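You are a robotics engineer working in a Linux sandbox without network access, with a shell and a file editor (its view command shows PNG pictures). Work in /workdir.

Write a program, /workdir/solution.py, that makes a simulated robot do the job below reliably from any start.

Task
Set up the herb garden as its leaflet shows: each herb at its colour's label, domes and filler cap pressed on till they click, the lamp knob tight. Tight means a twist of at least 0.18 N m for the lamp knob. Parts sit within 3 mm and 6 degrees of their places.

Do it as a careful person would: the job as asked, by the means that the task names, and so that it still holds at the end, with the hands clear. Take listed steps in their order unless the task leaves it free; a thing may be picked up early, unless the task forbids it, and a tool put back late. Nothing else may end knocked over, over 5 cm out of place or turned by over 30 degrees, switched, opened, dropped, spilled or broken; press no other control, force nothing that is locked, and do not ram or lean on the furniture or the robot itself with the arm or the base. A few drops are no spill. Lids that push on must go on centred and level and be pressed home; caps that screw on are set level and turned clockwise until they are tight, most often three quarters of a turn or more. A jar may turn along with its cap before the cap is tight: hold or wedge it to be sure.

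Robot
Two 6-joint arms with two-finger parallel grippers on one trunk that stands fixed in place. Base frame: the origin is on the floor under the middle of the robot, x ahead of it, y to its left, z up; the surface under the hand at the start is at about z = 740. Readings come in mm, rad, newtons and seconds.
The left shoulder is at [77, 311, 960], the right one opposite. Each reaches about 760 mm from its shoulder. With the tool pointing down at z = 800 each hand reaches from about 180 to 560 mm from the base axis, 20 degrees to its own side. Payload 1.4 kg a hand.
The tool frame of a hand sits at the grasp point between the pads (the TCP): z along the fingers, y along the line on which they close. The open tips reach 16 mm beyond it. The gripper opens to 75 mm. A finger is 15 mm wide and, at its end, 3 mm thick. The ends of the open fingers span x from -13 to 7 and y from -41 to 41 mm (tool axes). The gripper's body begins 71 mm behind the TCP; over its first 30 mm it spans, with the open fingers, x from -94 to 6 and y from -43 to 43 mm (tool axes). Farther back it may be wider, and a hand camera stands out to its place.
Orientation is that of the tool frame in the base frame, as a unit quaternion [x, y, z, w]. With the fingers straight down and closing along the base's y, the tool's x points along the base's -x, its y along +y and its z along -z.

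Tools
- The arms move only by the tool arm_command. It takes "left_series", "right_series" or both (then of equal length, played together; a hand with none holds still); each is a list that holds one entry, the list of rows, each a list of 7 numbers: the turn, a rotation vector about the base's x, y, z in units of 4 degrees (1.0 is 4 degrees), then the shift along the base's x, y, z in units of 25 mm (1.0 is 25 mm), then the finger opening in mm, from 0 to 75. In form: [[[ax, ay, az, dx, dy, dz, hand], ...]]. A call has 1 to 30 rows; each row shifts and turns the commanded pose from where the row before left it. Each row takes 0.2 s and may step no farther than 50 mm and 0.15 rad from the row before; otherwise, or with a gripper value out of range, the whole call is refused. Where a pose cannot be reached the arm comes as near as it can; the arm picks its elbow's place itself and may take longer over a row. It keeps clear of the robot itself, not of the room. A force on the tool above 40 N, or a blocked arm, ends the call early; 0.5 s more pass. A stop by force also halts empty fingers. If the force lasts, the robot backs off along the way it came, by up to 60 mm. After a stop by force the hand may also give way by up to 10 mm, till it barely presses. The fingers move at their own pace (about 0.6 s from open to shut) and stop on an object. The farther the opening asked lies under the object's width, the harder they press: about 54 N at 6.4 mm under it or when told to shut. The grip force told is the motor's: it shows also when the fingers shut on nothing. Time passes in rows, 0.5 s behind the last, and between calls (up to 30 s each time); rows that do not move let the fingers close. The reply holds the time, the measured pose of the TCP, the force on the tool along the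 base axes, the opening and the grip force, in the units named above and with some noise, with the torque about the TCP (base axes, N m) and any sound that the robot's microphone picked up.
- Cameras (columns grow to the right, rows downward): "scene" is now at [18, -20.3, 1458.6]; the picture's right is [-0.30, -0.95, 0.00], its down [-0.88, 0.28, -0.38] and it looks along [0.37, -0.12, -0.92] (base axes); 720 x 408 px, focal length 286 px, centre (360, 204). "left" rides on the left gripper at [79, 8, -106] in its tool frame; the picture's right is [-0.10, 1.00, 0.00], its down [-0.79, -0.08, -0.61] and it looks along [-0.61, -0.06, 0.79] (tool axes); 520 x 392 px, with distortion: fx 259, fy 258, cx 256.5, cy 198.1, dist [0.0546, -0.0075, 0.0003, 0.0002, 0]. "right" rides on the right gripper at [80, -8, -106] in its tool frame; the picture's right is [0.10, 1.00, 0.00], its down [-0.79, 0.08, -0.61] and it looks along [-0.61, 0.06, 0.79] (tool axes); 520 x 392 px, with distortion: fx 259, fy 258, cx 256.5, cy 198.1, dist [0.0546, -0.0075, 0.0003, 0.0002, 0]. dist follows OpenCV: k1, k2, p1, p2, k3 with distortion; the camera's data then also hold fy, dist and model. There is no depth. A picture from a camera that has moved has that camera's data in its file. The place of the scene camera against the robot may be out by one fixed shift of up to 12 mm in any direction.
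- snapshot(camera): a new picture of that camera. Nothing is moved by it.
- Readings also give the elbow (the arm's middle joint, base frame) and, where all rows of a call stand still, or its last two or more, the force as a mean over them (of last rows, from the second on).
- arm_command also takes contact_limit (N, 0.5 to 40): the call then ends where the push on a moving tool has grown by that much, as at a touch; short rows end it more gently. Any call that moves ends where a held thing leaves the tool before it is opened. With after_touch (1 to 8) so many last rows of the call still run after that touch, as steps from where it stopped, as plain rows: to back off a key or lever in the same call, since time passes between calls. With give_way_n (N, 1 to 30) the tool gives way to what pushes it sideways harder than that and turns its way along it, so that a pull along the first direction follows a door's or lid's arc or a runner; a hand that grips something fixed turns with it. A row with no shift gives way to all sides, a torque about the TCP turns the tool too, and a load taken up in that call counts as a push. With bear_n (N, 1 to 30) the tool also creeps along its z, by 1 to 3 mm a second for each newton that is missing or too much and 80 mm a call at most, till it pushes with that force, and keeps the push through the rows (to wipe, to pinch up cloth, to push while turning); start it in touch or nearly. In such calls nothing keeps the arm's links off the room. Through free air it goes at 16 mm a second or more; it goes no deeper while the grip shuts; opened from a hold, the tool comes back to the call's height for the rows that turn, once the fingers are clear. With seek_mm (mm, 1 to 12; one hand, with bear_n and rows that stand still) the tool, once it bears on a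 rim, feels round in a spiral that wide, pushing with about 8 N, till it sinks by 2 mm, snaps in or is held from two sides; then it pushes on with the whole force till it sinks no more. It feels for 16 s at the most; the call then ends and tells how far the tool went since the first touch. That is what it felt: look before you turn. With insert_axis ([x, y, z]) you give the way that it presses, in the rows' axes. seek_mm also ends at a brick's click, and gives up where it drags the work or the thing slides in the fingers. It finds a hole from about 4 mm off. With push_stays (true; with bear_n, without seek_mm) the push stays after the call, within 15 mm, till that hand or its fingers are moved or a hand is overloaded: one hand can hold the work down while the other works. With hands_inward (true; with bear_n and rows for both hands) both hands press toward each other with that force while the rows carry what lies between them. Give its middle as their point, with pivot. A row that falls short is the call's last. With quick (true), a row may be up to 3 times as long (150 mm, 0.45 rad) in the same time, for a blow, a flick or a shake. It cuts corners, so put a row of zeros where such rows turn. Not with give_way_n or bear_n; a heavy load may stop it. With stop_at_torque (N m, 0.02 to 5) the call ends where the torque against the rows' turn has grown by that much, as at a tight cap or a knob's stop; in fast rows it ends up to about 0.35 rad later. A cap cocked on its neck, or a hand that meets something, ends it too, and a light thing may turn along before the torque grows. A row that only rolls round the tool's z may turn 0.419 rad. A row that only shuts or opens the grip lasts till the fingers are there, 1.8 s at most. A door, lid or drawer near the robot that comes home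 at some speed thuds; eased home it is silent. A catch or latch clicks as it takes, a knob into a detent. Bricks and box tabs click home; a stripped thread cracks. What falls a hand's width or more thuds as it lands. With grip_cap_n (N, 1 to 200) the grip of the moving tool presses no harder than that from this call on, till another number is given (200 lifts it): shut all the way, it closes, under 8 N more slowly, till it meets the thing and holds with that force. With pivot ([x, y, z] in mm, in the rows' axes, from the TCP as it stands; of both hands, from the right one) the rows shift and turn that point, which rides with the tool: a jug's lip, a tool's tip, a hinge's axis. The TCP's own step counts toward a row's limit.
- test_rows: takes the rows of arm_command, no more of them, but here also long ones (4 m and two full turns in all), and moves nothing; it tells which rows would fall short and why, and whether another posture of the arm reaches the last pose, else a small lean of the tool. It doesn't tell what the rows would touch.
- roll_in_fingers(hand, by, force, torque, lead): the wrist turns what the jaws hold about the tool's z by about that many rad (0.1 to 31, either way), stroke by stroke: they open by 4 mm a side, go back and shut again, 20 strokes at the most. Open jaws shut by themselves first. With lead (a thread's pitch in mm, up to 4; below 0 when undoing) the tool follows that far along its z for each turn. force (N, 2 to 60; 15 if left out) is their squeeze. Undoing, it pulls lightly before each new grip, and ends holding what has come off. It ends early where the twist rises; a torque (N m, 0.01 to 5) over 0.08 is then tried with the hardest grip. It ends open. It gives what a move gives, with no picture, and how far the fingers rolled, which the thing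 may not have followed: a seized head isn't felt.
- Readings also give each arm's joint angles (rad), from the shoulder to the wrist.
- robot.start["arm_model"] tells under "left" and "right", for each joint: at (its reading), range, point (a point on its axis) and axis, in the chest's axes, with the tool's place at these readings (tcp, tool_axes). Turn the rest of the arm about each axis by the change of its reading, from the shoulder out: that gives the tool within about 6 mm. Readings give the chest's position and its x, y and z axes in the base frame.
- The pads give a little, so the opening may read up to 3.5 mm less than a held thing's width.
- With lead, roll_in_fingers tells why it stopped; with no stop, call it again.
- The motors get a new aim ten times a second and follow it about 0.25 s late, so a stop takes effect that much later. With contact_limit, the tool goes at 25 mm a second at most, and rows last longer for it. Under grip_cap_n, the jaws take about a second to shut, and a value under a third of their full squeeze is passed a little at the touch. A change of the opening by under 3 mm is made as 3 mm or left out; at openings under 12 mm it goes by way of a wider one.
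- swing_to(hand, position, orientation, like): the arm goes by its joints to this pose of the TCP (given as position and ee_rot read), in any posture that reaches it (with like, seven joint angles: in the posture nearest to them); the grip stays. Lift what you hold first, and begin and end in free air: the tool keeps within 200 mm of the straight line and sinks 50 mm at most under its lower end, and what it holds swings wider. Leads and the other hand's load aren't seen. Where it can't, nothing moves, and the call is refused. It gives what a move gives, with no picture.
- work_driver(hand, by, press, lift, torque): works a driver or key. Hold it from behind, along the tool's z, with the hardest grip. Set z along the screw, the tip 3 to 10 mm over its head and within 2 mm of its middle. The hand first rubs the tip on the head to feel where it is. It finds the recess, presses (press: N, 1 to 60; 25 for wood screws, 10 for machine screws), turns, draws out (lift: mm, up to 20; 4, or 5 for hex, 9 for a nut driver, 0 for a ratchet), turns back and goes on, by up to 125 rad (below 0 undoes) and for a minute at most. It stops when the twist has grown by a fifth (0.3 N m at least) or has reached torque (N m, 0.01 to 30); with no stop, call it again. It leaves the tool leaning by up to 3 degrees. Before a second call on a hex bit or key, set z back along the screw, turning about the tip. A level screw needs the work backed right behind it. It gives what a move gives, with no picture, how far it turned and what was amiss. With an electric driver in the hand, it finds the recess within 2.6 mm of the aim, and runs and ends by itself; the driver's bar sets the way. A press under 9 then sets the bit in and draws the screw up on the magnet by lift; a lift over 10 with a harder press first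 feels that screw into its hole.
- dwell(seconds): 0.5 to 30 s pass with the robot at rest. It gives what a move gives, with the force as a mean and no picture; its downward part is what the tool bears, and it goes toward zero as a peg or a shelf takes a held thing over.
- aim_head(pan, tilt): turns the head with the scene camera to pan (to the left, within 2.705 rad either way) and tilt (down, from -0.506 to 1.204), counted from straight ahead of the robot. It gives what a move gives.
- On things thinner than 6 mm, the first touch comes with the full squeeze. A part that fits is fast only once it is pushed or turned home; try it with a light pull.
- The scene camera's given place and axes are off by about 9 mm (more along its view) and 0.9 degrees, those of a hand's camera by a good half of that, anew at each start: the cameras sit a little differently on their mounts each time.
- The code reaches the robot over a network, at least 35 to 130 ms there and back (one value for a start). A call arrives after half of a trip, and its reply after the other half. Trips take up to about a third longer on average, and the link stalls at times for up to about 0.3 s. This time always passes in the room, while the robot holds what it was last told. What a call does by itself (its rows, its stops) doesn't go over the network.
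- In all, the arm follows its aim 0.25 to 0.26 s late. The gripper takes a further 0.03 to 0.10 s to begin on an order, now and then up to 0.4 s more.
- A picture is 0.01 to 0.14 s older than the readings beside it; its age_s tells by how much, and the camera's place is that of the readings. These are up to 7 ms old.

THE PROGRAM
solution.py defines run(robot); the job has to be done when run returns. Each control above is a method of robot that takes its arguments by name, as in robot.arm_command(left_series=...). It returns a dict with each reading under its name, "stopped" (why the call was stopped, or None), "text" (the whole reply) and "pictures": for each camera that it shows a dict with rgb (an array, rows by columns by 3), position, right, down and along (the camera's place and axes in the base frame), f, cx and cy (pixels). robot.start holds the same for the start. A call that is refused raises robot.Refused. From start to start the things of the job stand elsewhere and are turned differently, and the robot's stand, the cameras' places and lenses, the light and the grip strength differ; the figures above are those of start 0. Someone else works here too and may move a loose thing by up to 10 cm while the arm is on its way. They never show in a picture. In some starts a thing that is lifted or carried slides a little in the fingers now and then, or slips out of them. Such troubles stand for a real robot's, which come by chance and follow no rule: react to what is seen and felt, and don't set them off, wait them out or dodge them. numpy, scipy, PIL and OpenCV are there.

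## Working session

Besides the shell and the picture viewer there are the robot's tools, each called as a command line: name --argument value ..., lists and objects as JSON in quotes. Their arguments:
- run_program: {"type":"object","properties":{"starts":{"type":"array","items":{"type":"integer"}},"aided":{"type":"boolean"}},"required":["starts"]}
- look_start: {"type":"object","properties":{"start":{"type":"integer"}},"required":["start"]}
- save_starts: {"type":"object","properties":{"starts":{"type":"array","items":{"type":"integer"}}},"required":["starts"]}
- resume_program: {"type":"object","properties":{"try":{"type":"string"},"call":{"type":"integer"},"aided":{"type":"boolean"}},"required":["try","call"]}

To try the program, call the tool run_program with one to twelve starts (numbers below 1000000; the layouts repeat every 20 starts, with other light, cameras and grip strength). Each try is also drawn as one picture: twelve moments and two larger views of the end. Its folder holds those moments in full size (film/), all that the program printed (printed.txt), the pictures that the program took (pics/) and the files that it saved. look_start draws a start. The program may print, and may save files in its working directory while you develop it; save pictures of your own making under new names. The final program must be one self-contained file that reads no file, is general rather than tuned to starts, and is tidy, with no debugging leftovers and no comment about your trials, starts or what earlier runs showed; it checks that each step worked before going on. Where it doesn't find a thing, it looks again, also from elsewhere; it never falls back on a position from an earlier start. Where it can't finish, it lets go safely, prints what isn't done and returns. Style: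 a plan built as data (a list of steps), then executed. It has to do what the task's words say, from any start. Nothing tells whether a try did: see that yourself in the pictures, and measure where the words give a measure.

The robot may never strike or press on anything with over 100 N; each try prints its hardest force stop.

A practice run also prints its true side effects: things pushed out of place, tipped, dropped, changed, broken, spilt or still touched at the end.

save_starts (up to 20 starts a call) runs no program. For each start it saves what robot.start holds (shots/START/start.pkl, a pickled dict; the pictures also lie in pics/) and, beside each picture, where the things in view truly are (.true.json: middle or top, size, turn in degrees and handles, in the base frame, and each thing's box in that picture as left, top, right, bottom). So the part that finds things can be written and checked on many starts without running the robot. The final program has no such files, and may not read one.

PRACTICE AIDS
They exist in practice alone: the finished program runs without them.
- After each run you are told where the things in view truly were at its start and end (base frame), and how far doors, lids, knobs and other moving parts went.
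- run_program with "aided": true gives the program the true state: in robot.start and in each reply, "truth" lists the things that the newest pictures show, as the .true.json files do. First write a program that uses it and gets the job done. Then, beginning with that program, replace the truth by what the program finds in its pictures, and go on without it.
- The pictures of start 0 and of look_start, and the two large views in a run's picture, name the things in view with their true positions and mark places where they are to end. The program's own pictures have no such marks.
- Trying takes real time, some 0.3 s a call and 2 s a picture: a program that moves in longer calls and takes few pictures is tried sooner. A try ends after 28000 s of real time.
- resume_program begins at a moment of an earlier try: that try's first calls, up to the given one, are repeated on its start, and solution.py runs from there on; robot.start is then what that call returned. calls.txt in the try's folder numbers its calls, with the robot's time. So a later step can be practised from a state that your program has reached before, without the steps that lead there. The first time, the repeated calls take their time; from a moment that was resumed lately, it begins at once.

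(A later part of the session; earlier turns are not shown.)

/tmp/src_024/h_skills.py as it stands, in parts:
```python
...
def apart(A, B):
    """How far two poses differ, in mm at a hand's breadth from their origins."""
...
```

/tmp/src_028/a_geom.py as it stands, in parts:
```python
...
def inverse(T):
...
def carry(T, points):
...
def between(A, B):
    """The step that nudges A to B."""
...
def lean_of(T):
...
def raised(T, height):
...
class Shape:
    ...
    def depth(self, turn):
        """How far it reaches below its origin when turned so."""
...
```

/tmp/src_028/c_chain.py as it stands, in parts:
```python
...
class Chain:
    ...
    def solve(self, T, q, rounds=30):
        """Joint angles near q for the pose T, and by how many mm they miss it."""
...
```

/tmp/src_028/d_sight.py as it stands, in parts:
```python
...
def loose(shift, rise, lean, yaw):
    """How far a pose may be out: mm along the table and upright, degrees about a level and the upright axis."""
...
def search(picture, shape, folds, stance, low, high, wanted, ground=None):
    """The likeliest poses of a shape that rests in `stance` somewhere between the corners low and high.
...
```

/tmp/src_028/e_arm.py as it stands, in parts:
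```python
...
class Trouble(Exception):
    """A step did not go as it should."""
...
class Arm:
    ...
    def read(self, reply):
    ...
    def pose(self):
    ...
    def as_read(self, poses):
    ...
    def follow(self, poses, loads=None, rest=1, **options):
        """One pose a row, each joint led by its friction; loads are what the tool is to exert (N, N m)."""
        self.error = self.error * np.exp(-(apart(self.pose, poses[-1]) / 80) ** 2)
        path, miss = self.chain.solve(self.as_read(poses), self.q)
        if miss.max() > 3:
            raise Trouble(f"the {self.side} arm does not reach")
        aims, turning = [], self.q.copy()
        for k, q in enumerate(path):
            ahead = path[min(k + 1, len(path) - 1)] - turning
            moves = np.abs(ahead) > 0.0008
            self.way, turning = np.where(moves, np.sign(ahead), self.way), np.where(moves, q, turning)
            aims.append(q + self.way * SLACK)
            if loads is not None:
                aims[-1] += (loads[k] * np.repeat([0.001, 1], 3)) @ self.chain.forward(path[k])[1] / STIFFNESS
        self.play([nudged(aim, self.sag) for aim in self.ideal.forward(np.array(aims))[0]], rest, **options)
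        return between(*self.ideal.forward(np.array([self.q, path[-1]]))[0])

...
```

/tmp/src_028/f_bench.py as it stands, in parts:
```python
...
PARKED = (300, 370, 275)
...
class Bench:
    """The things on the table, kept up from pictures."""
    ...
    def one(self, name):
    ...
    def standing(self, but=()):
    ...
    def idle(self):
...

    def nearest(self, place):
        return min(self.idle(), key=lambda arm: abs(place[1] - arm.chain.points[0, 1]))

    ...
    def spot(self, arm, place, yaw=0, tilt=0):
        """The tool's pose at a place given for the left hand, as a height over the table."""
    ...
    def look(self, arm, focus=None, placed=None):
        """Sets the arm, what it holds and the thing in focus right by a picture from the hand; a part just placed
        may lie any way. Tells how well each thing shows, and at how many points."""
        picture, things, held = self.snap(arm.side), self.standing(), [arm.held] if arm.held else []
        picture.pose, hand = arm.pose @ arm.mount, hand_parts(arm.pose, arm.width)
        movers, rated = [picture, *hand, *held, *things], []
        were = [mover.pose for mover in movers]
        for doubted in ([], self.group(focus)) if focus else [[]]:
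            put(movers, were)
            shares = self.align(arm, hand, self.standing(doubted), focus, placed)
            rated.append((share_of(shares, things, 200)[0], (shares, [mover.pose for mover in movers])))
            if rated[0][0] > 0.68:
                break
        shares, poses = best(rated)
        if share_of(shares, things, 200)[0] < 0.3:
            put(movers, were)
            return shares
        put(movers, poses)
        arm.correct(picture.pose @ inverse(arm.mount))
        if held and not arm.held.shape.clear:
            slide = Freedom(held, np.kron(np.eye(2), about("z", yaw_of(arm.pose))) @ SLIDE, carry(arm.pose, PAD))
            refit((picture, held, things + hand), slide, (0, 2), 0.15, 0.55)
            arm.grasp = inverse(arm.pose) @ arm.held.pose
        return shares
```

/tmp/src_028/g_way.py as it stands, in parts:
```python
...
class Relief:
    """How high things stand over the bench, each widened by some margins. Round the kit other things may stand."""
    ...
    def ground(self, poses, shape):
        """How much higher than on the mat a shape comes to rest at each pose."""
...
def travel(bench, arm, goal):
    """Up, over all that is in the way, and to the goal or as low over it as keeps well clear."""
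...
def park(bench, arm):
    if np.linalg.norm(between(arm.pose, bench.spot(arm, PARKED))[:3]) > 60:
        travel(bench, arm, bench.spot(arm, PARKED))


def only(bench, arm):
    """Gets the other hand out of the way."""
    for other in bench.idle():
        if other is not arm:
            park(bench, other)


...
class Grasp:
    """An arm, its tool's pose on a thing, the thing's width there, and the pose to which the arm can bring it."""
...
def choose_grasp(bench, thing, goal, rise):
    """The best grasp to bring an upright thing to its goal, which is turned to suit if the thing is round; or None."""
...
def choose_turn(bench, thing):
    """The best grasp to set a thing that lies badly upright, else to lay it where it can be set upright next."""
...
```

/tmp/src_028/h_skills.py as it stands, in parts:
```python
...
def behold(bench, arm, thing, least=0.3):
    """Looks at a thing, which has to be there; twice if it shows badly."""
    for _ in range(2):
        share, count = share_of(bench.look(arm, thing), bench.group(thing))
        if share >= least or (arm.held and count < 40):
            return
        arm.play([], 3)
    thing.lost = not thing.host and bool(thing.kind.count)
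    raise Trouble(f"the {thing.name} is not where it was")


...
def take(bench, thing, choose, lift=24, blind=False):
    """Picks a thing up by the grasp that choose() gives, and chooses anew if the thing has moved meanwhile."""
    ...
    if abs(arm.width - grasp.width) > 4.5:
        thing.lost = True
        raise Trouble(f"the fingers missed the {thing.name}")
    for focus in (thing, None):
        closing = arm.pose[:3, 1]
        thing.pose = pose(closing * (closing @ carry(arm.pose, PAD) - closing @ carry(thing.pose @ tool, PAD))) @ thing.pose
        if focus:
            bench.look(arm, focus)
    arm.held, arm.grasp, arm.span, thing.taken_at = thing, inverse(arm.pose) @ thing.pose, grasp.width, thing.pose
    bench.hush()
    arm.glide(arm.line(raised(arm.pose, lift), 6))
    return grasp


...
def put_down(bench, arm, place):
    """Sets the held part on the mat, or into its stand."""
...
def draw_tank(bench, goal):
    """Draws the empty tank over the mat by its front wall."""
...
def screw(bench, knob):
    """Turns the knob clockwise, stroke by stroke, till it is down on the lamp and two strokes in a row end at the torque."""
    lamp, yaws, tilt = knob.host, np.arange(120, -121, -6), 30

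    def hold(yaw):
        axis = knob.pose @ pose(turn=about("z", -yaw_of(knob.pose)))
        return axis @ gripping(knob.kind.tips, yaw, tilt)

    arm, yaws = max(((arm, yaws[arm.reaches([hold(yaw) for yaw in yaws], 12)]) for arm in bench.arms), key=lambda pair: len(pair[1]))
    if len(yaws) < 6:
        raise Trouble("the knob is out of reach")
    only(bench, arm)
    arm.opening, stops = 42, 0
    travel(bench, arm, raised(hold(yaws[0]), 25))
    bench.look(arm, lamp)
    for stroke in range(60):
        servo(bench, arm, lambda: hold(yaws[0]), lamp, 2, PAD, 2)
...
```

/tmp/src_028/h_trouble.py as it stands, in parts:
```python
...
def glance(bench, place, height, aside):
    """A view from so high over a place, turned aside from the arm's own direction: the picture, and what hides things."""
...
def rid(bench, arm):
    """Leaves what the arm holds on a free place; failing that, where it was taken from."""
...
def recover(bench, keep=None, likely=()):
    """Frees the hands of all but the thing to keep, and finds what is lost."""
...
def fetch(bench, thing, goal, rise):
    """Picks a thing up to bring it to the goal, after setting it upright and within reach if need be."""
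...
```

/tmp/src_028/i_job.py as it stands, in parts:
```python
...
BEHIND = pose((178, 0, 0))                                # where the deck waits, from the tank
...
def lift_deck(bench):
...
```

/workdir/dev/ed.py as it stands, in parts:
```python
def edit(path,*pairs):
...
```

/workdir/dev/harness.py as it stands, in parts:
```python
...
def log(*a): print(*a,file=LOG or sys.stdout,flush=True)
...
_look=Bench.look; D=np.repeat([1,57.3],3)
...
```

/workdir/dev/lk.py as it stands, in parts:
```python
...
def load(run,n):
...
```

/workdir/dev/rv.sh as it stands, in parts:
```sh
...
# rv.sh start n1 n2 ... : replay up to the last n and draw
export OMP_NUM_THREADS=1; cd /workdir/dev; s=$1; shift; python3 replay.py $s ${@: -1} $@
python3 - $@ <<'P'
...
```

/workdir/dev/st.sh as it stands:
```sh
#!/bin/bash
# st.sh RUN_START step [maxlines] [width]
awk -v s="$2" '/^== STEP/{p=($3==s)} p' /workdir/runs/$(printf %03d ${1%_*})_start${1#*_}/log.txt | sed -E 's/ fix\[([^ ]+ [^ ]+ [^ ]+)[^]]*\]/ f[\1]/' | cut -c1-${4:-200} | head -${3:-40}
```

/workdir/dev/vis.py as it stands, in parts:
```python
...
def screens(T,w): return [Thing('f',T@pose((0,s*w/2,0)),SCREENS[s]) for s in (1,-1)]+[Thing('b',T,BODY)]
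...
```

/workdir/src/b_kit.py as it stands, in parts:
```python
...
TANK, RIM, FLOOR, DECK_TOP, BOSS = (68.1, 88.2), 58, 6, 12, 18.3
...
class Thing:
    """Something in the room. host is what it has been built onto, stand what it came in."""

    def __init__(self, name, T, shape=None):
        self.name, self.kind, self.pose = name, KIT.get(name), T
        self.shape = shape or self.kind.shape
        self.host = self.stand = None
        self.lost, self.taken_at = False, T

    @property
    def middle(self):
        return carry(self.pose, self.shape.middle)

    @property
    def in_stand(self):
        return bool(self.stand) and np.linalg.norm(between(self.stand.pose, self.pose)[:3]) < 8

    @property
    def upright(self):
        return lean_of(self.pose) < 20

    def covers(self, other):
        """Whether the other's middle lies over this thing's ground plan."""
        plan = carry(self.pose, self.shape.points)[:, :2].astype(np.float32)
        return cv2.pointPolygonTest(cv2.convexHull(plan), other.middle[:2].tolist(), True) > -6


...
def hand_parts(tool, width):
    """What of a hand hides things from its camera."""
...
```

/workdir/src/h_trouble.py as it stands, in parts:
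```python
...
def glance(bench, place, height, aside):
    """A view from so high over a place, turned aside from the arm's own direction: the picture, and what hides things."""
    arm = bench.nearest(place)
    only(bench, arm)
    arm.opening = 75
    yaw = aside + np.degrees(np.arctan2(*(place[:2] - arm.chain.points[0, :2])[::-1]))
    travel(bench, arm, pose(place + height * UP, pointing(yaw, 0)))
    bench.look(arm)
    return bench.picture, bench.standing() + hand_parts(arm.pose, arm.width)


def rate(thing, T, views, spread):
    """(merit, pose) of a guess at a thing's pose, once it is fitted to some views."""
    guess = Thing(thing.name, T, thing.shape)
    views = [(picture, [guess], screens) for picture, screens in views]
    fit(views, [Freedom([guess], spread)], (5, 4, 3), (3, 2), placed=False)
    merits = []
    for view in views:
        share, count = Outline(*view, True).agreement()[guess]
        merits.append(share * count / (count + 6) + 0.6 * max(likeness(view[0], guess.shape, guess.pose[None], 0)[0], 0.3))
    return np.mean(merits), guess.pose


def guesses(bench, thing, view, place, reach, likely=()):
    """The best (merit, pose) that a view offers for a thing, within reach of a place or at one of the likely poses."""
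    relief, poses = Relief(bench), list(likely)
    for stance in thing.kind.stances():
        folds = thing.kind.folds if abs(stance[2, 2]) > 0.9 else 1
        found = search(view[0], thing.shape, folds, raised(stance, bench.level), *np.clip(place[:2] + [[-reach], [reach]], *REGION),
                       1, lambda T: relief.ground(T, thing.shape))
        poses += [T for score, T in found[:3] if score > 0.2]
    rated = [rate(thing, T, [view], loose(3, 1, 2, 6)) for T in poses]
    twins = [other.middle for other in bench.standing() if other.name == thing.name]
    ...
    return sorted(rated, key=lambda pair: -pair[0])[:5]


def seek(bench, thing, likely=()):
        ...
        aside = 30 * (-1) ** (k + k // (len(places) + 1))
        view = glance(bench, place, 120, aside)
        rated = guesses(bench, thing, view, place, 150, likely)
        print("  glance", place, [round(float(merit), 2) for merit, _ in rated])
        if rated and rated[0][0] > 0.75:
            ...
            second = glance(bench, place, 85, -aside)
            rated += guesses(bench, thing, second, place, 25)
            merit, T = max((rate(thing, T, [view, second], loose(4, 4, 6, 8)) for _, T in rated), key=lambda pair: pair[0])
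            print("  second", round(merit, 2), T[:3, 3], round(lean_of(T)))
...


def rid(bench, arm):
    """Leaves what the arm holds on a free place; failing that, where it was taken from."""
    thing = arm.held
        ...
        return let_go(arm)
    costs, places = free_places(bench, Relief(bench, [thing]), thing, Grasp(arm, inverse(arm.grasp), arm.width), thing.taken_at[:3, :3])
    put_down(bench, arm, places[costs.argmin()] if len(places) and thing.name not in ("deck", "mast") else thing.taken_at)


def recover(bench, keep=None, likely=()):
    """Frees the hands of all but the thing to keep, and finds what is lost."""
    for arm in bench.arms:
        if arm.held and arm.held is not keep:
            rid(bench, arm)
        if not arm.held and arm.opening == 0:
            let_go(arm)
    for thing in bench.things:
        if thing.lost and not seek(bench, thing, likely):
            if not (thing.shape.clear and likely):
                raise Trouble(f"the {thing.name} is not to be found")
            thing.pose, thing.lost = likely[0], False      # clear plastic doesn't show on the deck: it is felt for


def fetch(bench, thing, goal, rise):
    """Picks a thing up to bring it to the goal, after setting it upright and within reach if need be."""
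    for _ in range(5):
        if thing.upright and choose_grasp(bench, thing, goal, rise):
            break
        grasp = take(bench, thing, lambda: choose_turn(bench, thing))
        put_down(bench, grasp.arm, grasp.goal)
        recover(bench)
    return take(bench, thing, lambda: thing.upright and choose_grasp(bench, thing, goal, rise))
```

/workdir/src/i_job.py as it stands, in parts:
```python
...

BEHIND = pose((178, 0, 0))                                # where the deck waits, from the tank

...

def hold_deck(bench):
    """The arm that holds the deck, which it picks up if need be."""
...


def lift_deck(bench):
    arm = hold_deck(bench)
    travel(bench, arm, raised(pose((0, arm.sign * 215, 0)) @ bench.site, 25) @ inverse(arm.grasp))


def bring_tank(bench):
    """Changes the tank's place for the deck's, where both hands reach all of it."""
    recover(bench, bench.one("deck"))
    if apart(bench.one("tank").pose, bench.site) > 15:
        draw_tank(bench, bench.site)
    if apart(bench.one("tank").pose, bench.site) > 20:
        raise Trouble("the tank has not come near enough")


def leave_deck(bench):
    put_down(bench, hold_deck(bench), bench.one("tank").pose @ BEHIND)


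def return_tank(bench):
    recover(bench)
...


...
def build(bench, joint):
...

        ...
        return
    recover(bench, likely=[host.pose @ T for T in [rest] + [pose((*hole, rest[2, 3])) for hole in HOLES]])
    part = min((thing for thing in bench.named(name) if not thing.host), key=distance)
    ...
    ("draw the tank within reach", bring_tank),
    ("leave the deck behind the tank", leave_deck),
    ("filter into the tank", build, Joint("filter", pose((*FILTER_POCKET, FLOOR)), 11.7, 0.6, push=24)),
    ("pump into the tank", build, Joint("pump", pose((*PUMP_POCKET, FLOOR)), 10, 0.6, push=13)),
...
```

```bash
cd /workdir; dev/st.sh 25_11 6 14 210; echo; dev/st.sh 25_11 5 30 150 | tail -4; echo; dev/st.sh 28_22 6 8 210; echo; dev/st.sh 25_6 4 6 210; dev/st.sh 25_13 16 6 200; dev/st.sh 25_4 22 5 200; tail -5 runs/025_start11/printed.txt
```

```text
== STEP 6 call 158 deck onto the tank
161 247s take r tcp[581 -38 813] y1 t33 f[0.1 -2.9 -1.4] w26.5 0.91 | deck 0.98/591 d[-0.1 0.7 -0.3] E:dec[0.7 0.4 4]
165 251s take r tcp[579 -36 780] y1 t33 f[-0.4 -0.6 0.1] w26.5 0.81 | deck 0.95/541 d[-0.1 -0.3 0.1] E:dec[0.6 0.1 4]
167 253s take r tcp[580 -36 780] y1 t33 f[0 0.1 0.3] w9.5 0.81 | deck 0.92/526 d[-0.1 0.1 -0.1] E:dec[0.5 0.1 4]
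170 259s insert r tcp[397 -37 851] y1 t32 f[0.4 0.4 0.4] w9.5 0.90 | tank 0.00/0 d[0 0 0] | deck 0.87/952 rel[-2.5 0.2 70.9] E:dec[0 0.3 3.9]
173 262s insert r tcp[397 -39 838] y1 t33 f[-0.6 0.5 0.2] w9.5 0.73 | tank 0.05/152 d[0.2 0 -0.1] | deck 0.91/956 rel[-2.3 -1.8 58.4] E:dec[0.3 0.3 3.4]
176 265s insert r tcp[398 -36 839] y1 t33 f[0.5 -0.3 -0.4] w9.5 0.74 | tank 0.08/116 d[-0.2 0.1 -0.2] | deck 0.92/958 rel[-1 1.3 59.5] E:dec[0.3 -0.5 3.5]
179 268s insert r tcp[399 -36 843] y1 t33 f[-0.8 0.6 0] w9.5 0.79 | tank 0.03/58 d[0 0 0] | deck 0.92/946 rel[-0.8 1.4 63.1] E:dec[0.5 -0.4 4.1]
181 271s insert r tcp[404 -38 837] y0 t35 f[0.6 -0.2 0.6] w9.5 0.92 | tank 0.00/0 d[0 0 0] | deck 0.94/946 rel[5.4 -1.3 57.6] E:dec[0.3 0.1 3.6]
185 274s insert r tcp[402 -36 839] y1 t33 f[-0.6 0 -0.7] w9.5 0.82 | tank 0.00/30 d[0 0 0] | deck 0.94/958 rel[2.2 1.4 59.4] E:dec[0.5 -0.4 3.4]
188 277s insert r tcp[403 -39 842] y1 t34 f[0.6 0.5 1.2] w9.5 0.92 | tank 0.00/0 d[0 0 0] | deck 0.94/945 rel[3.5 -2.2 61.8] E:dec[0.7 0 3.8]
191 279s insert r tcp[401 -38 839] y1 t33 f[0.1 -0.6 -1.3] w9.5 0.81 | tank 0.00/59 d[0 0 0] | deck 0.93/946 rel[1.3 -1.1 59.3] E:dec[0.7 0.3 3.3]
193 282s insert r tcp[403 -33 837] y1 t34 f[-0.1 0.5 0.9] w9.5 0.88 | tank 0.00/4 d[0 0 0] | deck 0.94/959 rel[4.3 4.4 57.4] E:dec[0.4 0.3 3.4]
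197 286s insert r tcp[399 -36 842] y1 t33 f[0.3 -0.4 -0.3] w9.5 0.80 | tank 0.02/52 d[-0.3 -0.1 0.2] | deck 0.94/948 rel[-0.5 1.4 62.6] E:dec[0.5 0.3 3.6]

152 228s insert l tcp[398 -15 790] y0 t7 f[0 0.7 -0.5] w39.6 0.85 | tank 0.82/1150 d[0 -0.1 -0] | pump 0.47/114 SLID[0.4 0.1 0.8 0 1.2 0.1] rel[-0.7 2
154 230s insert l tcp[398 -15 786] y1 t8 f[0.7 0.1 0.6] w39.6 0.84 | tank 0.84/1147 d[0 0 -0] | pump 0.60/113 rel[-0.4 22.2 7.1] E:pum[-0.4 -0.8 1.1]
158 235s fit_in l tcp[398 -16 811] y1 t8 f[-0.6 -0.1 -0.7] w50.7 0.86 | tank 0.84/1295 d[0 0.1 0] | pump 0.78/126 rel[-0.5 22.1 6.2] E:pum[1 0.1 0.2]
P  placed pump 0.78 126 [-0.5 0.1 0.2 0.2 1.3 -0.3]

== STEP 6 call 147 deck onto the tank
P  moved deck 0.03 [0.6, 0.98, 0.98] [11 29.2 0]
151 244s take r tcp[575 -31 811] y2 t30 f[-0.3 0 -0.8] w26.3 0.83 | deck 0.98/696 d[11.1 29.2 -0.5] E:dec[0.5 0.4 0.5]
P deck onto the tank: no hand can bring the deck to its place
P deck onto the tank: no hand can take the deck where it lies
P deck onto the tank: no hand can take the deck where it lies
P deck onto the tank: no hand can take the deck where it lies
P deck onto the tank: no hand can take the deck where it lies

== STEP 4 call 76 filter into the tank
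79 155s take l tcp[508 193 814] y-1 t9 f[0.4 1.4 0.4] w29.7 0.82 | filter 0.98/97 d[0.2 -0.3 0.7] E:fil[0.2 -0.3 -0]
P  moved basket 0.02 [0.6, np.float64(0.1), np.float64(0.83)] [-18.7 35.9 -0]
83 159s take l tcp[508 192 781] y0 t9 f[-0.3 0.7 -0.2] w29.7 0.87 | filter 0.84/113 d[0 -0.1 0.3] E:fil[0.2 -0.3 -0]
85 161s take l tcp[507 192 777] y1 t9 f[-0.2 -0.4 -0.5] w13.4 0.85 | filter 0.79/68 d[0.1 -0.6 -0.4] E:fil[0.3 0.2 0]
88 170s insert l tcp[398 -57 810] y2 t9 f[2.7 3.3 -2.3] w13.4 0.87 | tank 0.84/1352 d[-0.3 0.2 -0.1] | filter 0.82/67 rel[2.6 -21.9 33.6] E:fil[0.5 0 -0.4]
== STEP 16 call 380 dome pressed on
P  moved dome 0.08 [0.6, np.float64(0.61), np.float64(0.55)] [0 -3.3 0]
P  moved dome 0.0 [0.6, np.float64(0.0), np.float64(0.66)] [-38.6 58.4 0]
383 600s take r tcp[437 -221 813] y-0 t8 f[0.9 -1.1 0.3] w63.4 0.78 | dome 0.56/78 d[-38.7 58.3 0] E:dom[42 57.6 -0.1]
P  moved dome 0.41 [np.float64(0.71), np.float64(0.69), np.float64(0.73)] [-1.5 0.3 0]
385 606s take r tcp[403 -158 817] y-90 t8 f[0.2 -1.9 0.6] w63.4 0.68 | dome 0.65/49 d[-1.2 0.1 0] E:dom[40.8 57.7 -0.1]
== STEP 22 call 642 knob onto its screw
P  moved knob 0.01 [0.6, np.float64(0.01), np.float64(0.99)] [55.7 -28.6 0]
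645 939s take l tcp[577 195 800] y0 t25 f[1 -0.2 1.2] w40.4 0.92 | knob 0.96/31 d[55.6 -28.6 -0]
647 943s take l tcp[631 162 799] y45 t39 f[-0.4 1.3 0.4] w40.4 0.92 | knob 0.82/73 d[-0.8 -1.4 0]
650 946s take l tcp[629 160 769] y45 t39 f[0.2 0.9 0.5] w40.4 0.69 | knob 0.92/64 d[0.7 1.3 0]
deck onto the tank: the right arm does not reach
deck onto the tank: the right arm does not reach
deck onto the tank: the right arm does not reach
GAVE UP at 6 deck onto the tank
calls 278 clock 386 real 819
```

```bash
cd /workdir; grep -h -B3 "^SOUGHT" runs/028_start*/log.txt | grep -E "^SOUGHT|second" | paste - - | cut -c1-170 | sed 's/P  second//' | head -90
```

```text
 1.02 [493.4 141.7 746.4] 2	SOUGHT cap True at [493.4 141.7 757.4] lean 0 true [493.1 141.3 757.1]
 1.07 [535.9 260.1 759.3] 78	SOUGHT basket True at [516.9 246.7 764.3] lean 78 true [517.2 246.2 764.1]
 1.05 [366.9 171.9 747.9] 0	SOUGHT basket True at [366.9 171.9 770.9] lean 0 true [367.1 171.4 771.1]
 1.1 [380.5 87.4 746.7] 1	SOUGHT basil True at [380.5 87.4 775.1] lean 0 true [380 88.4 775.1]
 1.27 [373.9 -183.4 748.1] 3	SOUGHT dome True at [373.9 -183.4 765] lean 0 true [371.8 -183.6 765.1]
 1.27 [527 71.5 747.4] 3	SOUGHT knob True at [527 71.5 755.1] lean 0 true None
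 1.28 [505.7 163.6 749.1] 0	SOUGHT filter True at [505.7 163.6 766.2] lean 0 true [505.9 163.9 766.2]
 0.97 [422.8 53.6 813.2] 3	SOUGHT basket True at [423.9 53.5 836.9] lean 3 true [425.1 53.9 836.2]
 1.3 [515.1 73.6 749] 1	SOUGHT chive True at [515.1 73.6 777.2] lean 0 true [514.7 74.7 777.2]
 1.32 [417.3 -188.5 749.3] 6	SOUGHT dome True at [417.3 -188.5 767.1] lean 0 true [372.7 -82.8 833.2]
 0.92 [530.6 21.2 748.9] 0	SOUGHT mast True at [530.6 21.2 833.2] lean 0 true [530.4 22.3 833.2]
 1.18 [467.2 154.3 749.1] 1	SOUGHT pump True at [467.2 154.3 770.3] lean 0 true [467.4 154.5 770.3]
 1.29 [567.2 244.3 748.2] 2	SOUGHT cap True at [567.2 244.3 759.1] lean 0 true [566.5 243.9 758.9]
 1.13 [394.4 122.7 761.2] 78	SOUGHT basket True at [380.4 141.2 766.3] lean 78 true [380.3 140.5 765.9]
 1.19 [424.4 75.3 748.8] 1	SOUGHT dill True at [424.4 75.3 776.9] lean 0 true [423.8 75.8 776.9]
 0.87 [406.3 -234.1 758.9] 3	SOUGHT dome True at [407 -234.7 776.8] lean 3 true [404.1 -234.3 766.9]
 0.9 [520.7 -144 759.9] 9	SOUGHT dome True at [522.7 -142 777.6] lean 9 true [520.4 -144.4 766.9]
 0.95 [453 -226.1 777.4] 87	SOUGHT dome True at [436 -220.7 778.5] lean 87 true [442 -223 766.9]
 1.22 [519.9 -249.8 749] 1	SOUGHT lamp True at [552.5 -249.6 762.3] lean 0 true [552.2 -249.2 761.9]
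 1.29 [498.3 169 747.7] 0	SOUGHT filter True at [498.3 169 764.7] lean 0 true [497.8 168.9 764.7]
 1.16 [436.6 169.2 748.2] 0	SOUGHT basket True at [436.6 169.2 771.5] lean 0 true [436.8 169.4 771.7]
 1.17 [381.4 137.9 754.6] 82	SOUGHT basil True at [391.5 112.1 758.3] lean 82 true [391.2 112 759.7]
 1.24 [379.6 229.1 755.4] 82	SOUGHT basil True at [368 203.9 759.4] lean 82 true [368.5 203.8 759.7]
 1.33 [373.8 -203.2 746.8] 5	SOUGHT dome True at [373.8 -203.2 765.6] lean 0 true [370.8 -203.2 765.7]
 0.97 [534.8 53.6 763.7] 179	SOUGHT knob True at [534.7 53.6 755.7] lean 179 true None
 1.17 [359.3 189.3 760.7] 92	SOUGHT knob True at [351.4 188.4 760.4] lean 92 true None
 1.31 [480.5 215.6 749.4] 0	SOUGHT pump True at [480.5 215.6 770.9] lean 0 true [480.3 216 770.9]
 1.13 [434.3 176.3 749.5] 0	SOUGHT basket True at [434.3 176.3 772.7] lean 0 true [435 176.2 772.9]
 1.13 [370 166.1 749.6] 0	SOUGHT basket True at [370 166.1 772.7] lean 0 true [370.2 166 772.9]
 1.18 [492.2 48.9 757.6] 85	SOUGHT chive True at [519.3 55.4 760.3] lean 85 true [519.3 55.7 760.9]
 1.17 [347.4 212.8 758.1] 84	SOUGHT chive True at [374.8 217.6 761.2] lean 84 true [375.3 217.1 759.9]
 1.28 [426.5 -212 749.1] 4	SOUGHT dome True at [426.5 -212 766.8] lean 0 true [375.9 -90 832.9]
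 1.08 [575.1 -68.4 760.4] 90	SOUGHT mast True at [572.2 15.5 761] lean 90 true [572.6 -16.4 760.9]
 1.26 [566.9 -35.8 746.1] 0	SOUGHT deck True at [566.9 -35.8 761] lean 0 true [566.6 -36.1 760.5]
 0.98 [490.3 141.8 746.6] 4	SOUGHT cap True at [490.3 141.8 756.7] lean 0 true [489.1 141.3 758.5]
 0.96 [491 142.5 747.4] 4	SOUGHT cap True at [491 142.5 756.7] lean 0 true [489.1 141.3 758.5]
 0.96 [491.7 141.9 746.8] 5	SOUGHT cap True at [491.7 141.9 756.7] lean 0 true [489.1 141.3 758.5]
 0.98 [491.8 142.3 746.4] 4	SOUGHT cap True at [491.8 142.3 756.7] lean 0 true [489.1 141.3 758.5]
 0.99 [491.6 142.7 747.4] 5	SOUGHT cap True at [491.6 142.7 756.7] lean 0 true [489.1 141.3 758.5]
 1.15 [363.4 183.9 747.2] 1	SOUGHT basket True at [363.4 183.9 770.3] lean 0 true [363.8 184.2 770.5]
 1.17 [423.7 61.9 753.9] 83	SOUGHT thyme True at [446.2 78.2 757.5] lean 83 true [445.7 77.9 758.5]
 1.28 [342.6 197.7 754.9] 84	SOUGHT thyme True at [370 193 757.9] lean 84 true [369.7 192.3 758.5]
 1.33 [444.5 -179 747.3] 5	SOUGHT dome True at [444.5 -179 764.4] lean 0 true [363.1 -214.8 764.5]
 1.25 [557.3 147.4 746.6] 3	SOUGHT knob True at [557.3 147.4 754.5] lean 0 true None
 1.32 [502.6 180.3 747.8] 0	SOUGHT filter True at [502.6 180.3 765.1] lean 0 true [502.3 180.1 765.1]
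 1.2 [408.8 150.7 760.1] 78	SOUGHT basket True at [424.4 167.9 765.2] lean 78 true [424.3 168.2 765.1]
 1.18 [507.9 148.2 760.3] 78	SOUGHT basket True at [512.1 171 765.2] lean 78 true [512.3 171.1 765.1]
 1.12 [409.9 130.8 760.7] 78	SOUGHT basket True at [394.5 148.2 765.8] lean 78 true [394.3 148.3 765.1]
 0.97 [416.3 107.6 765.8] 63	SOUGHT dill True at [427.9 85.6 778.7] lean 63 true [430.2 83.2 778.1]
 1.25 [449.5 -180.7 749.3] 7	SOUGHT dome True at [449.5 -180.7 766] lean 0 true [360.8 -214.7 766.1]
SOUGHT lamp False at [495.6 -146.8 916.4] lean 0 true [502.9 -147.9 790.1]	SOUGHT lamp False at [495.6 -146.8 916.4] lean 0 true [502.9 -147.9 790.1]
SOUGHT lamp False at [495.6 -146.8 916.4] lean 0 true [502.9 -147.9 790.1]	SOUGHT lamp False at [495.6 -146.8 916.4] lean 0 true [502.9 -147.9 790.1]
SOUGHT lamp False at [495.6 -146.8 916.4] lean 0 true [502.9 -147.9 790.1]	 1.35 [514.9 261.2 747.5] 0
SOUGHT pump True at [514.9 261.2 769.5] lean 0 true [514.5 261.2 769.5]	 1.1 [459 53.2 759.4] 79
SOUGHT basket True at [475.9 69.2 764.1] lean 79 true [475.9 69.1 764.5]	 1.12 [410.4 120.2 748.2] 6
SOUGHT dill True at [410.4 120.2 775.5] lean 0 true [414.8 119.9 776.5]	 1.09 [413.1 123.2 747.1] 3
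SOUGHT dill True at [413.1 123.2 775.5] lean 0 true [414.8 119.9 776.5]	SOUGHT dill False at [435.1 -88.1 804.1] lean 1 true [437.3 -95 781.5]
SOUGHT dill False at [435.1 -88.1 804.1] lean 1 true [437.3 -95 781.5]	SOUGHT dill False at [435.1 -88.1 804.1] lean 1 true [437.3 -95 781.5]
 1.11 [381.2 83.4 747.8] 1	SOUGHT basil True at [381.2 83.4 775.5] lean 0 true [380.9 83.9 775.5]
 1.23 [445.6 -302.5 747.4] 6	SOUGHT dome True at [445.6 -302.5 765.4] lean 0 true [400.8 -272.1 765.5]
 1.0 [562.4 68 743] 5	SOUGHT knob True at [561.8 67.9 751] lean 5 true None
 0.87 [483.1 -36.5 909.8] 6	SOUGHT knob True at [482.4 -36.7 917.7] lean 6 true None
 1.27 [578.5 -77.4 749.5] 3	SOUGHT knob True at [578.5 -77.4 755.5] lean 0 true None
SOUGHT deck False at [396.9 -205.7 817.3] lean 1 true [392.2 -149.2 776.2]	SOUGHT deck False at [396.9 -205.7 817.3] lean 1 true [392.2 -149.2 776.2]
SOUGHT deck False at [396.9 -205.7 817.3] lean 1 true [392.2 -149.2 776.2]	SOUGHT deck False at [396.9 -205.7 817.3] lean 1 true [392.2 -149.2 776.2]
SOUGHT deck False at [396.9 -205.7 817.3] lean 1 true [392.2 -149.2 776.2]	 1.33 [504.7 176.4 747.7] 0
SOUGHT filter True at [504.7 176.4 764.9] lean 0 true [504.3 176.6 764.9]	 1.19 [352.1 205.1 759.5] 78
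SOUGHT basket True at [345.9 182.7 764.6] lean 78 true [345.4 182.6 764.9]	 0.9 [435.5 -86.3 775.9] 2
SOUGHT chive True at [434.6 -86.1 803.9] lean 2 true [373.7 -85.6 781.9]	 1.05 [371.7 -87.2 808.9] 1
SOUGHT chive True at [371.5 -87.4 836.9] lean 1 true [373.7 -84.6 781.9]	 1.04 [371.9 -85.3 808.2] 1
SOUGHT chive True at [371.6 -85.5 836.2] lean 1 true [373.7 -84.6 781.9]	SOUGHT chive False at [372.7 -85.4 812.8] lean 0 true [374.7 -84.6 781.9]
 0.87 [373.2 -84.8 819.6] 70	SOUGHT chive True at [349.6 -96.4 829.2] lean 70 true [374.7 -84.6 781.9]
 1.23 [371.4 79.8 754.9] 82	SOUGHT thyme True at [398.4 86.1 759] lean 82 true [397.7 85.2 759.9]
 1.18 [500.5 179 755.1] 82	SOUGHT thyme True at [473.3 184.3 759.2] lean 82 true [473.4 183.7 759.9]
SOUGHT thyme False at [369.2 13.1 808.5] lean 1 true [135.7 231.9 10.9]	SOUGHT thyme False at [369.2 13.1 808.5] lean 1 true [135.7 231.9 10.9]
SOUGHT thyme False at [369.2 13.1 808.5] lean 1 true [135.7 231.9 10.9]	SOUGHT thyme False at [369.2 13.1 808.5] lean 1 true [135.7 231.9 10.9]
 1.33 [431.2 -157.8 746.6] 5	SOUGHT dome True at [431.2 -157.8 765.8] lean 0 true [360.8 -214.5 765.9]
 1.29 [429.9 -156.7 747.4] 5	SOUGHT dome True at [429.9 -156.7 765.8] lean 0 true [360.8 -214.5 765.9]
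SOUGHT dome False at [431.7 -129.2 765.8] lean 0 true [361.8 -216.6 765.9]	SOUGHT tank False at [392.5 -38.3 776.9] lean 0 true None
SOUGHT tank False at [392.5 -38.3 776.9] lean 0 true None	 1.28 [481.3 185.6 748.5] 0
SOUGHT pump True at [481.3 185.6 769.7] lean 0 true [481.4 185.3 769.7]	SOUGHT deck False at [435.3 -37.2 846.4] lean 0 true [530 -39.1 792.7]
SOUGHT deck False at [435.3 -37.2 846.4] lean 0 true [530 -39.1 792.7]	SOUGHT deck False at [435.3 -37.2 846.4] lean 0 true [530 -39.1 792.7]
SOUGHT deck False at [435.3 -37.2 846.4] lean 0 true [530 -39.1 792.7]	SOUGHT deck False at [435.3 -37.2 846.4] lean 0 true [530 -39.1 792.7]
```

```bash
cd /workdir; cat > /tmp/e1.py <<'E'
import sys; sys.path[:0]=['/workdir/dev']
from ed import edit
edit('src/e_arm.py',
'''        path, miss = self.chain.solve(self.as_read(poses), self.q)
        if miss.max() > 3:
            raise Trouble(f"the {self.side} arm does not reach")
''','''        for seed in (self.q, self.chain.rest):
            path, miss = self.chain.solve(self.as_read(poses), seed)
            if miss.max() < 3:
                break
        else:
            raise Trouble(f"the {self.side} arm does not reach")
''')
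edit('src/h_skills.py',
'if share >= least or (arm.held and count < 40):','if share >= least or count < (40 if arm.held else 12):',
'for yaw in yaws], 12)])','for yaw in yaws], 16)])',
'arm.span, thing.taken_at = thing,','arm.span, thing.refuge = thing,')
edit('src/b_kit.py',
'host is what it has been built onto, stand what it came in."""','host is what it has been built onto, stand what it came in, refuge where it may be left."""',
'self.lost, self.taken_at = False, T','self.lost, self.refuge = False, T')
edit('src/f_bench.py',
'''    def nearest(self, place):''','''    def screens(self, arm):
        """What hides things from a hand's camera: the hand itself, and what the other one holds."""
        loads = [other.held for other in self.arms if other.held and other is not arm]
        return hand_parts(arm.pose, arm.width) + [Thing("load", load.pose, load.shape) for load in loads]

    def nearest(self, place):''',
'picture.pose, hand = arm.pose @ arm.mount, hand_parts(arm.pose, arm.width)','picture.pose, hand = arm.pose @ arm.mount, self.screens(arm)')
edit('src/g_way.py',
'''    if np.linalg.norm(between(arm.pose, bench.spot(arm, PARKED))[:3]) > 60:
        travel(bench, arm, bench.spot(arm, PARKED))
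''','''    """Takes a hand to its own side; one that holds something stays low over the mat."""
    goal = pose((0, arm.sign * 225, 25)) @ bench.site @ inverse(arm.grasp) if arm.held else bench.spot(arm, PARKED)
    if np.linalg.norm(between(arm.pose, goal)[:2 if arm.held else 3]) > 60:
        travel(bench, arm, goal)
''',
'''    for other in bench.idle():
        if other is not arm:
            park(bench, other)''','''    for other in bench.arms:
        if other is not arm:
            park(bench, other)''')
edit('src/h_trouble.py',
'''    arm = bench.nearest(place)
    only(bench, arm)
''','''    for arm in bench.arms:
        if arm.held and arm.sign * place[1] > 120:
            rid(bench, arm)
    arm = bench.nearest(place)
    only(bench, arm)
''',
'bench.standing() + hand_parts(arm.pose, arm.width)','bench.standing() + bench.screens(arm)',
'''def rate(thing, T, views, spread):
    """(merit, pose) of a guess at a thing's pose, once it is fitted to some views."""''',
'''def rate(relief, thing, T, views, spread):
    """(merit, pose) of a guess at a thing's pose, once it is fitted to some views. It should neither float nor sink into the mat."""''',
'''    return np.mean(merits), guess.pose''',
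'''    lowest = guess.pose[2, 3] - guess.shape.depth(guess.pose) - relief.heights.min()
    amiss = max(-lowest, lowest - relief.ground(guess.pose[None], guess.shape)[0])
    return np.mean(merits) - 0.03 * max(amiss - 3, 0), guess.pose''',
'def guesses(bench, thing, view, place, reach, likely=()):','def guesses(bench, relief, thing, view, place, reach, likely=()):',
'relief, poses = Relief(bench), list(likely)','poses = list(likely)',
'[rate(thing, T, [view], loose','[rate(relief, thing, T, [view], loose',
'''        view = glance(bench, place, 120, aside)
        rated = guesses(bench, thing, view,''','''        view, relief = glance(bench, place, 120, aside), Relief(bench, [arm.held for arm in bench.arms])
        rated = guesses(bench, relief, thing, view,''',
'rated += guesses(bench, thing, second','rated += guesses(bench, relief, thing, second',
'max((rate(thing, T, [view, second]','max((rate(relief, thing, T, [view, second]',
'thing.taken_at[:3, :3])','thing.refuge[:3, :3])','else thing.taken_at)','else thing.refuge)',
'failing that, where it was taken from.','failing that, at its refuge.',
'''    for _ in range(5):
        if thing.upright and choose_grasp(bench, thing, goal, rise):
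            break
        grasp = take(bench, thing, lambda: choose_turn(bench, thing))
        put_down(bench, grasp.arm, grasp.goal)
        recover(bench)
''','''    for arm in bench.arms:
        if arm.held is thing:
            return Grasp(arm, inverse(arm.grasp), arm.span, goal)
    for _ in range(6):
        if thing.upright and choose_grasp(bench, thing, goal, rise):
            break
        if bench.idle() == bench.arms:
            grasp = take(bench, thing, lambda: choose_turn(bench, thing))
            put_down(bench, grasp.arm, grasp.goal)
        recover(bench)
''')
s=open('/workdir/src/i_job.py').read()
a=s.index('def hold_deck'); b=s.index('def return_tank')
s=s[:a]+'''def lift_deck(bench):
    """Takes the deck so that it could be left behind the tank, and holds it aside."""
    deck = bench.one("deck")
    recover(bench, deck)
    park(bench, fetch(bench, deck, raised(bench.site @ BEHIND, RIM), 0).arm)


def bring_tank(bench):
    """Draws the tank to where the deck lay: there both hands reach all of it."""
    tank, deck = bench.one("tank"), bench.one("deck")
    recover(bench, deck)
    if apart(tank.pose, bench.site) > 15:
        draw_tank(bench, bench.site)
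    if apart(tank.pose, bench.site) > 20:
        raise Trouble("the tank has not come near enough")
    deck.refuge = tank.pose @ BEHIND


'''+s[b:]
open('/workdir/src/i_job.py','w').write(s)
edit('src/i_job.py','''    ("leave the deck behind the tank", leave_deck),\n''','',
'recover(bench, likely=[host.pose','recover(bench, bench.one("deck"), [host.pose',
'# where the deck waits, from the tank','# where the deck can wait, from the tank')
E
python /tmp/e1.py; cat > dev/t52.py <<'E'
"""replay the last two glances before each SOUGHT: t52.py RUN_START [name]"""
import sys,re
from lk import *
for r in sys.argv[2:]:
    run=path(r); ns=[]
    for l in open(run+'/log.txt'):
        if re.match(r'\d+ \d+s glance',l): ns.append(int(l.split()[0]))
        if l.startswith('SOUGHT') and ' True ' in l and re.search(sys.argv[1],l):
            views=[]
            for n in ns[-2:]:
                B,a,f,p=load(run,n); _=harness._look(B,a) if False else J.Bench.look(B,a); views.append((B.picture,B.standing()+B.screens(a)))
            t=[t for t in B.things if t.lost and t.name==l.split()[1]][0]; rel=Relief(B); at=np.array(re.search(r'at \[([^]]*)\]',l)[1].split(),float)
            rated=guesses(B,rel,t,views[0],at,150,[t.pose]); print('  first',[(round(float(m),2),round(lean_of(T)),carry(T,t.shape.middle).round().tolist()) for m,T in rated])
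            rated+=guesses(B,rel,t,views[1],carry(rated[0][1],t.shape.middle),25)
            res=sorted((rate(rel,t,T,views,loose(4,4,6,8)) for _,T in rated),key=lambda p:-p[0])
            print(r,ns[-2:],l.strip(),'\n   ->',[(round(float(m),2),round(lean_of(T)),carry(T,t.shape.middle).round().tolist()) for m,T in res[:4]])
E
cd dev; python t52.py 'dome|knob' 28_23 28_28 | grep -vE '^[0-9]+ 0s' | cut -c1-250
```

```text
  first [(0.81, 180, [405.0, -235.0, 767.0]), (0.79, 179, [405.0, -235.0, 767.0]), (0.72, 92, [403.0, -232.0, 771.0]), (0.71, 1, [406.0, -244.0, 767.0]), (0.68, 92, [406.0, -230.0, 771.0])]
28_23 [512, 514] SOUGHT dome True at [407 -234.7 776.8] lean 3 true [404.1 -234.3 766.9] 
   -> [(0.76, 97, [403.0, -229.0, 774.0]), (0.74, 102, [406.0, -228.0, 771.0]), (0.72, 3, [407.0, -235.0, 777.0]), (0.7, 88, [404.0, -234.0, 769.0])]
  first [(0.8, 1, [528.0, -142.0, 767.0]), (0.79, 1, [528.0, -142.0, 767.0]), (0.75, 92, [517.0, -143.0, 771.0]), (0.74, 91, [518.0, -142.0, 771.0]), (0.74, 1, [528.0, -142.0, 767.0])]
28_23 [665, 667] SOUGHT dome True at [522.7 -142 777.6] lean 9 true [520.4 -144.4 766.9] 
   -> [(0.89, 81, [516.0, -143.0, 777.0]), (0.87, 81, [516.0, -143.0, 777.0]), (0.84, 2, [525.0, -142.0, 772.0]), (0.83, 83, [519.0, -148.0, 774.0])]
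  first [(0.9, 0, [449.0, -220.0, 767.0]), (0.89, 92, [437.0, -220.0, 771.0]), (0.87, 0, [444.0, -216.0, 767.0]), (0.85, 0, [449.0, -220.0, 767.0]), (0.77, 91, [441.0, -224.0, 771.0])]
28_23 [709, 711] SOUGHT dome True at [436 -220.7 778.5] lean 87 true [442 -223 766.9] 
   -> [(0.86, 3, [448.0, -221.0, 772.0]), (0.85, 4, [448.0, -221.0, 772.0]), (0.85, 82, [438.0, -222.0, 776.0]), (0.85, 86, [436.0, -221.0, 778.0])]
  first [(1.18, 0, [445.0, -301.0, 765.0]), (1.18, 0, [445.0, -301.0, 765.0]), (1.18, 0, [444.0, -301.0, 765.0]), (0.87, 92, [443.0, -299.0, 770.0]), (0.8, 92, [438.0, -301.0, 770.0])]
28_28 [1093, 1095] SOUGHT dome True at [445.6 -302.5 765.4] lean 0 true [400.8 -272.1 765.5] 
   -> [(1.23, 6, [444.0, -301.0, 765.0]), (1.23, 6, [444.0, -301.0, 765.0]), (1.22, 6, [444.0, -301.0, 765.0]), (1.22, 6, [444.0, -301.0, 765.0])]
  first [(1.06, 0, [559.0, 68.0, 755.0]), (1.01, 180, [562.0, 68.0, 756.0]), (0.75, 90, [553.0, 70.0, 760.0]), (0.7, 90, [558.0, 69.0, 760.0]), (0.28, 90, [686.0, 106.0, 760.0])]
28_28 [1243, 1245] SOUGHT knob True at [561.8 67.9 751] lean 5 true None 
   -> [(0.98, 178, [562.0, 68.0, 756.0]), (0.97, 178, [562.0, 68.0, 756.0]), (0.97, 178, [562.0, 68.0, 756.0]), (0.94, 5, [562.0, 68.0, 751.0])]
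  first [(0.75, 0, [480.0, -39.0, 922.0]), (0.74, 91, [474.0, -46.0, 932.0]), (0.72, 91, [474.0, -46.0, 932.0]), (0.69, 90, [476.0, -48.0, 932.0]), (0.58, 0, [466.0, 80.0, 790.0])]
28_28 [1274, 1276] SOUGHT knob True at [482.4 -36.7 917.7] lean 6 true None 
   -> [(0.87, 6, [482.0, -37.0, 918.0]), (0.68, 85, [476.0, -36.0, 929.0]), (0.63, 88, [476.0, -40.0, 931.0]), (0.61, 100, [477.0, -47.0, 930.0])]
  first [(1.27, 0, [580.0, -77.0, 756.0]), (1.25, 0, [581.0, -77.0, 755.0]), (0.84, 90, [582.0, -76.0, 760.0]), (0.81, 90, [581.0, -75.0, 760.0]), (0.71, 90, [582.0, -78.0, 760.0])]
28_28 [1312, 1314] SOUGHT knob True at [578.5 -77.4 755.5] lean 0 true None 
   -> [(1.26, 3, [579.0, -77.0, 757.0]), (1.25, 3, [579.0, -77.0, 757.0]), (1.23, 3, [579.0, -77.0, 758.0]), (1.23, 3, [579.0, -77.0, 758.0])]
```

```bash
cd /workdir/dev; python lk.py 28_23 512r 514r 665r 711r | cut -c1-150; grep -n "dome" ../runs/028_start23/log.txt | grep -E "take|SOUGHT|DROPPED|^[0-9]+:P" | cut -c1-230 | head -30
```

```text
512 0s <module> r tcp[407 -76 900] y4 t0 fix[0.5 0.4 -0.3 -0.1 -0.1 0] w75.1 0.80
514 0s <module> r tcp[405 -234 854] y41 t0 fix[0.3 0.7 0.7 0.1 -0.2 0] w75.1 0.83
665 0s <module> r tcp[524 -141 900] y-11 t8 fix[-0.1 0.1 -0.5 0 0.1 0] w74.8 0.87
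711 0s <module> r tcp[432 -223 851] y-17 t-1 fix[0.2 0.9 0.9 0 -0.2 0.1] w75.1 0.83
215:462 713s take r tcp[440 -217 817] y0 t9 fix[0 -0.2 1.3 0.2 0 0.1] w62.6 0.75 | dome 0.58/91 d[-0.7 -0.3 0] E:dom[79.8 -0.2 -0.1]
216:465 716s take r tcp[439 -217 779] y0 t9 fix[0 -0.5 0.7 0.1 -0.1 0] w62.6 0.64 | dome 0.44/110 d[-0.4 -0.2 0] E:dom[79.4 -0.4 -0.1]
217:P  moved dome 0.39 [0.69, 0.64, 0.71] [1.7 -0.5 0]
218:467 719s take r tcp[439 -216 778] y0 t9 fix[-0.3 -0.3 -0.4 0.1 0 0.1] w45.9 0.72 | dome 0.68/84 d[1.6 -0.4 0] E:dom[81 0.1 -0.1]
223:P  placed dome 0.73 22 [0 -0.2 1.3 0 0 -0.1]
231:494 760s take r tcp[363 -219 817] y15 t9 fix[0.2 -0.4 0.7 0.1 -0.1 0.2] w62.9 0.79 | dome 0.66/92 d[-1 -0.3 0] E:dom[0 -1.2 -0.1]
232:498 764s take r tcp[358 -221 776] y15 t8 fix[0.3 -0.7 -0.2 -0.1 0.1 0.1] w62.9 0.70 | dome 0.55/110 d[-0.1 0.2 0] E:dom[-0.1 -1 -0.1]
233:501 766s take r tcp[359 -218 777] y15 t9 fix[-0.4 -0.2 0 0 0.1 0.1] w62.9 0.71 | dome 0.50/111 d[0.2 -0.3 0] E:dom[0.1 -1.3 -0.1]
234:503 769s take r tcp[359 -220 776] y15 t9 fix[0.4 0 0.2 0 0 -0] w44.9 0.71 | dome 0.58/79 d[-1 -0.4 0] E:dom[0.2 -1.1 -0.1]
235:DROPPED dome row 11 of 23 [405.6 -76.5 886.9]
236:P dome pressed on: (forced) the dome has slipped
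243:SOUGHT dome True at [407 -234.7 776.8] lean 3 true [404.1 -234.3 766.9]
244:516 801s take r tcp[406 -233 826] y-30 t6 fix[0.6 0.2 0.3 0.2 -0.2 0] w61.9 0.77 | dome 0.38/91 d[-0.3 -0.1 -0] E:dom[2.5 -0.5 9.9]
245:520 804s take r tcp[401 -234 785] y-30 t6 fix[0 -0.8 -1.1 -0.2 -0.1 0.2] w61.9 0.73 | dome 0.49/104 d[-0.8 1.3 0] E:dom[1.7 0.8 9.8]
246:522 806s take r tcp[403 -232 787] y-30 t6 fix[-0.2 -0.8 0 -0.1 -0.1 -0] w61.9 0.75 | dome 0.52/106 d[-0.6 -0.7 0] E:dom[1.1 0.1 9.8]
247:524 808s take r tcp[405 -231 790] y-30 t7 fix[-0.3 0.3 0.1 0.1 -0.1 -0.1] w47.3 0.74 | dome 0.57/93 d[1.2 -1 -0] E:dom[1 -0.9 9]
289:P dome pressed on: the dome does not go in
295:P dome pressed on: the dome is not where it was
304:SOUGHT dome True at [522.7 -142 777.6] lean 9 true [520.4 -144.4 766.9]
305:669 958s take r tcp[521 -141 830] y15 t4 fix[0.3 0.6 -0.2 0 0.1 0.1] w61.9 0.77 | dome 0.42/90 d[0.2 -0.1 -0] E:dom[2.4 2.4 10.7]
306:672 962s take r tcp[519 -142 789] y16 t4 fix[0 0 -0.3 0.1 0.1 -0.1] w61.9 0.80 | dome 0.53/110 d[-0.4 1 -0] E:dom[2 3.4 10.7]
307:674 964s take r tcp[519 -142 789] y16 t4 fix[-0.1 0 -0.2 0 0 0] w45.2 0.84 | dome 0.69/82 d[0 0.9 -0] E:dom[3.2 1.6 10.7]
314:P dome pressed on: the right hand does not get to the tank
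319:704 1007s take r tcp[436 -232 810] y45 t6 fix[0.1 -0.4 -0.1 -0.2 0.1 -0.2] w62.9 0.68 | dome 0.27/90 d[1.6 2.2 -0] E:dom[5.1 2.1 -0.1]
320:706 1009s take r tcp[436 -232 811] y45 t6 fix[0 -0.1 0.1 0 0 -0] w62.9 0.68 | dome 0.25/89 d[0.2 1.3 -0] E:dom[5.4 3.4 -0.1]
321:P dome pressed on: the dome is not where it was
326:SOUGHT dome True at [436 -220.7 778.5] lean 87 true [442 -223 766.9]
328:715 1032s take l tcp[426 -216 826] y-17 t50 fix[0.2 1.3 -1.5 0.4 0 -0] w62.6 0.70 | dome 0.24/60 d[-0.2 -0.5 -0.3] E:dom[-6.3 1.9 11.6]
329:717 1034s take l tcp[426 -216 826] y-17 t50 fix[0.1 -0.1 0 0 0 -0] w62.6 0.71 | dome 0.33/60 d[-0.6 0.1 -0.3] E:dom[-6.9 2.1 11.4]
330:720 1037s take l tcp[424 -217 782] y-18 t50 fix[-0.7 -0.2 -1.6 -0.1 0.1 0.2] w62.6 0.65 | dome 0.10/81 d[0.5 0.8 0] E:dom[-6.4 2.8 11.3]
```

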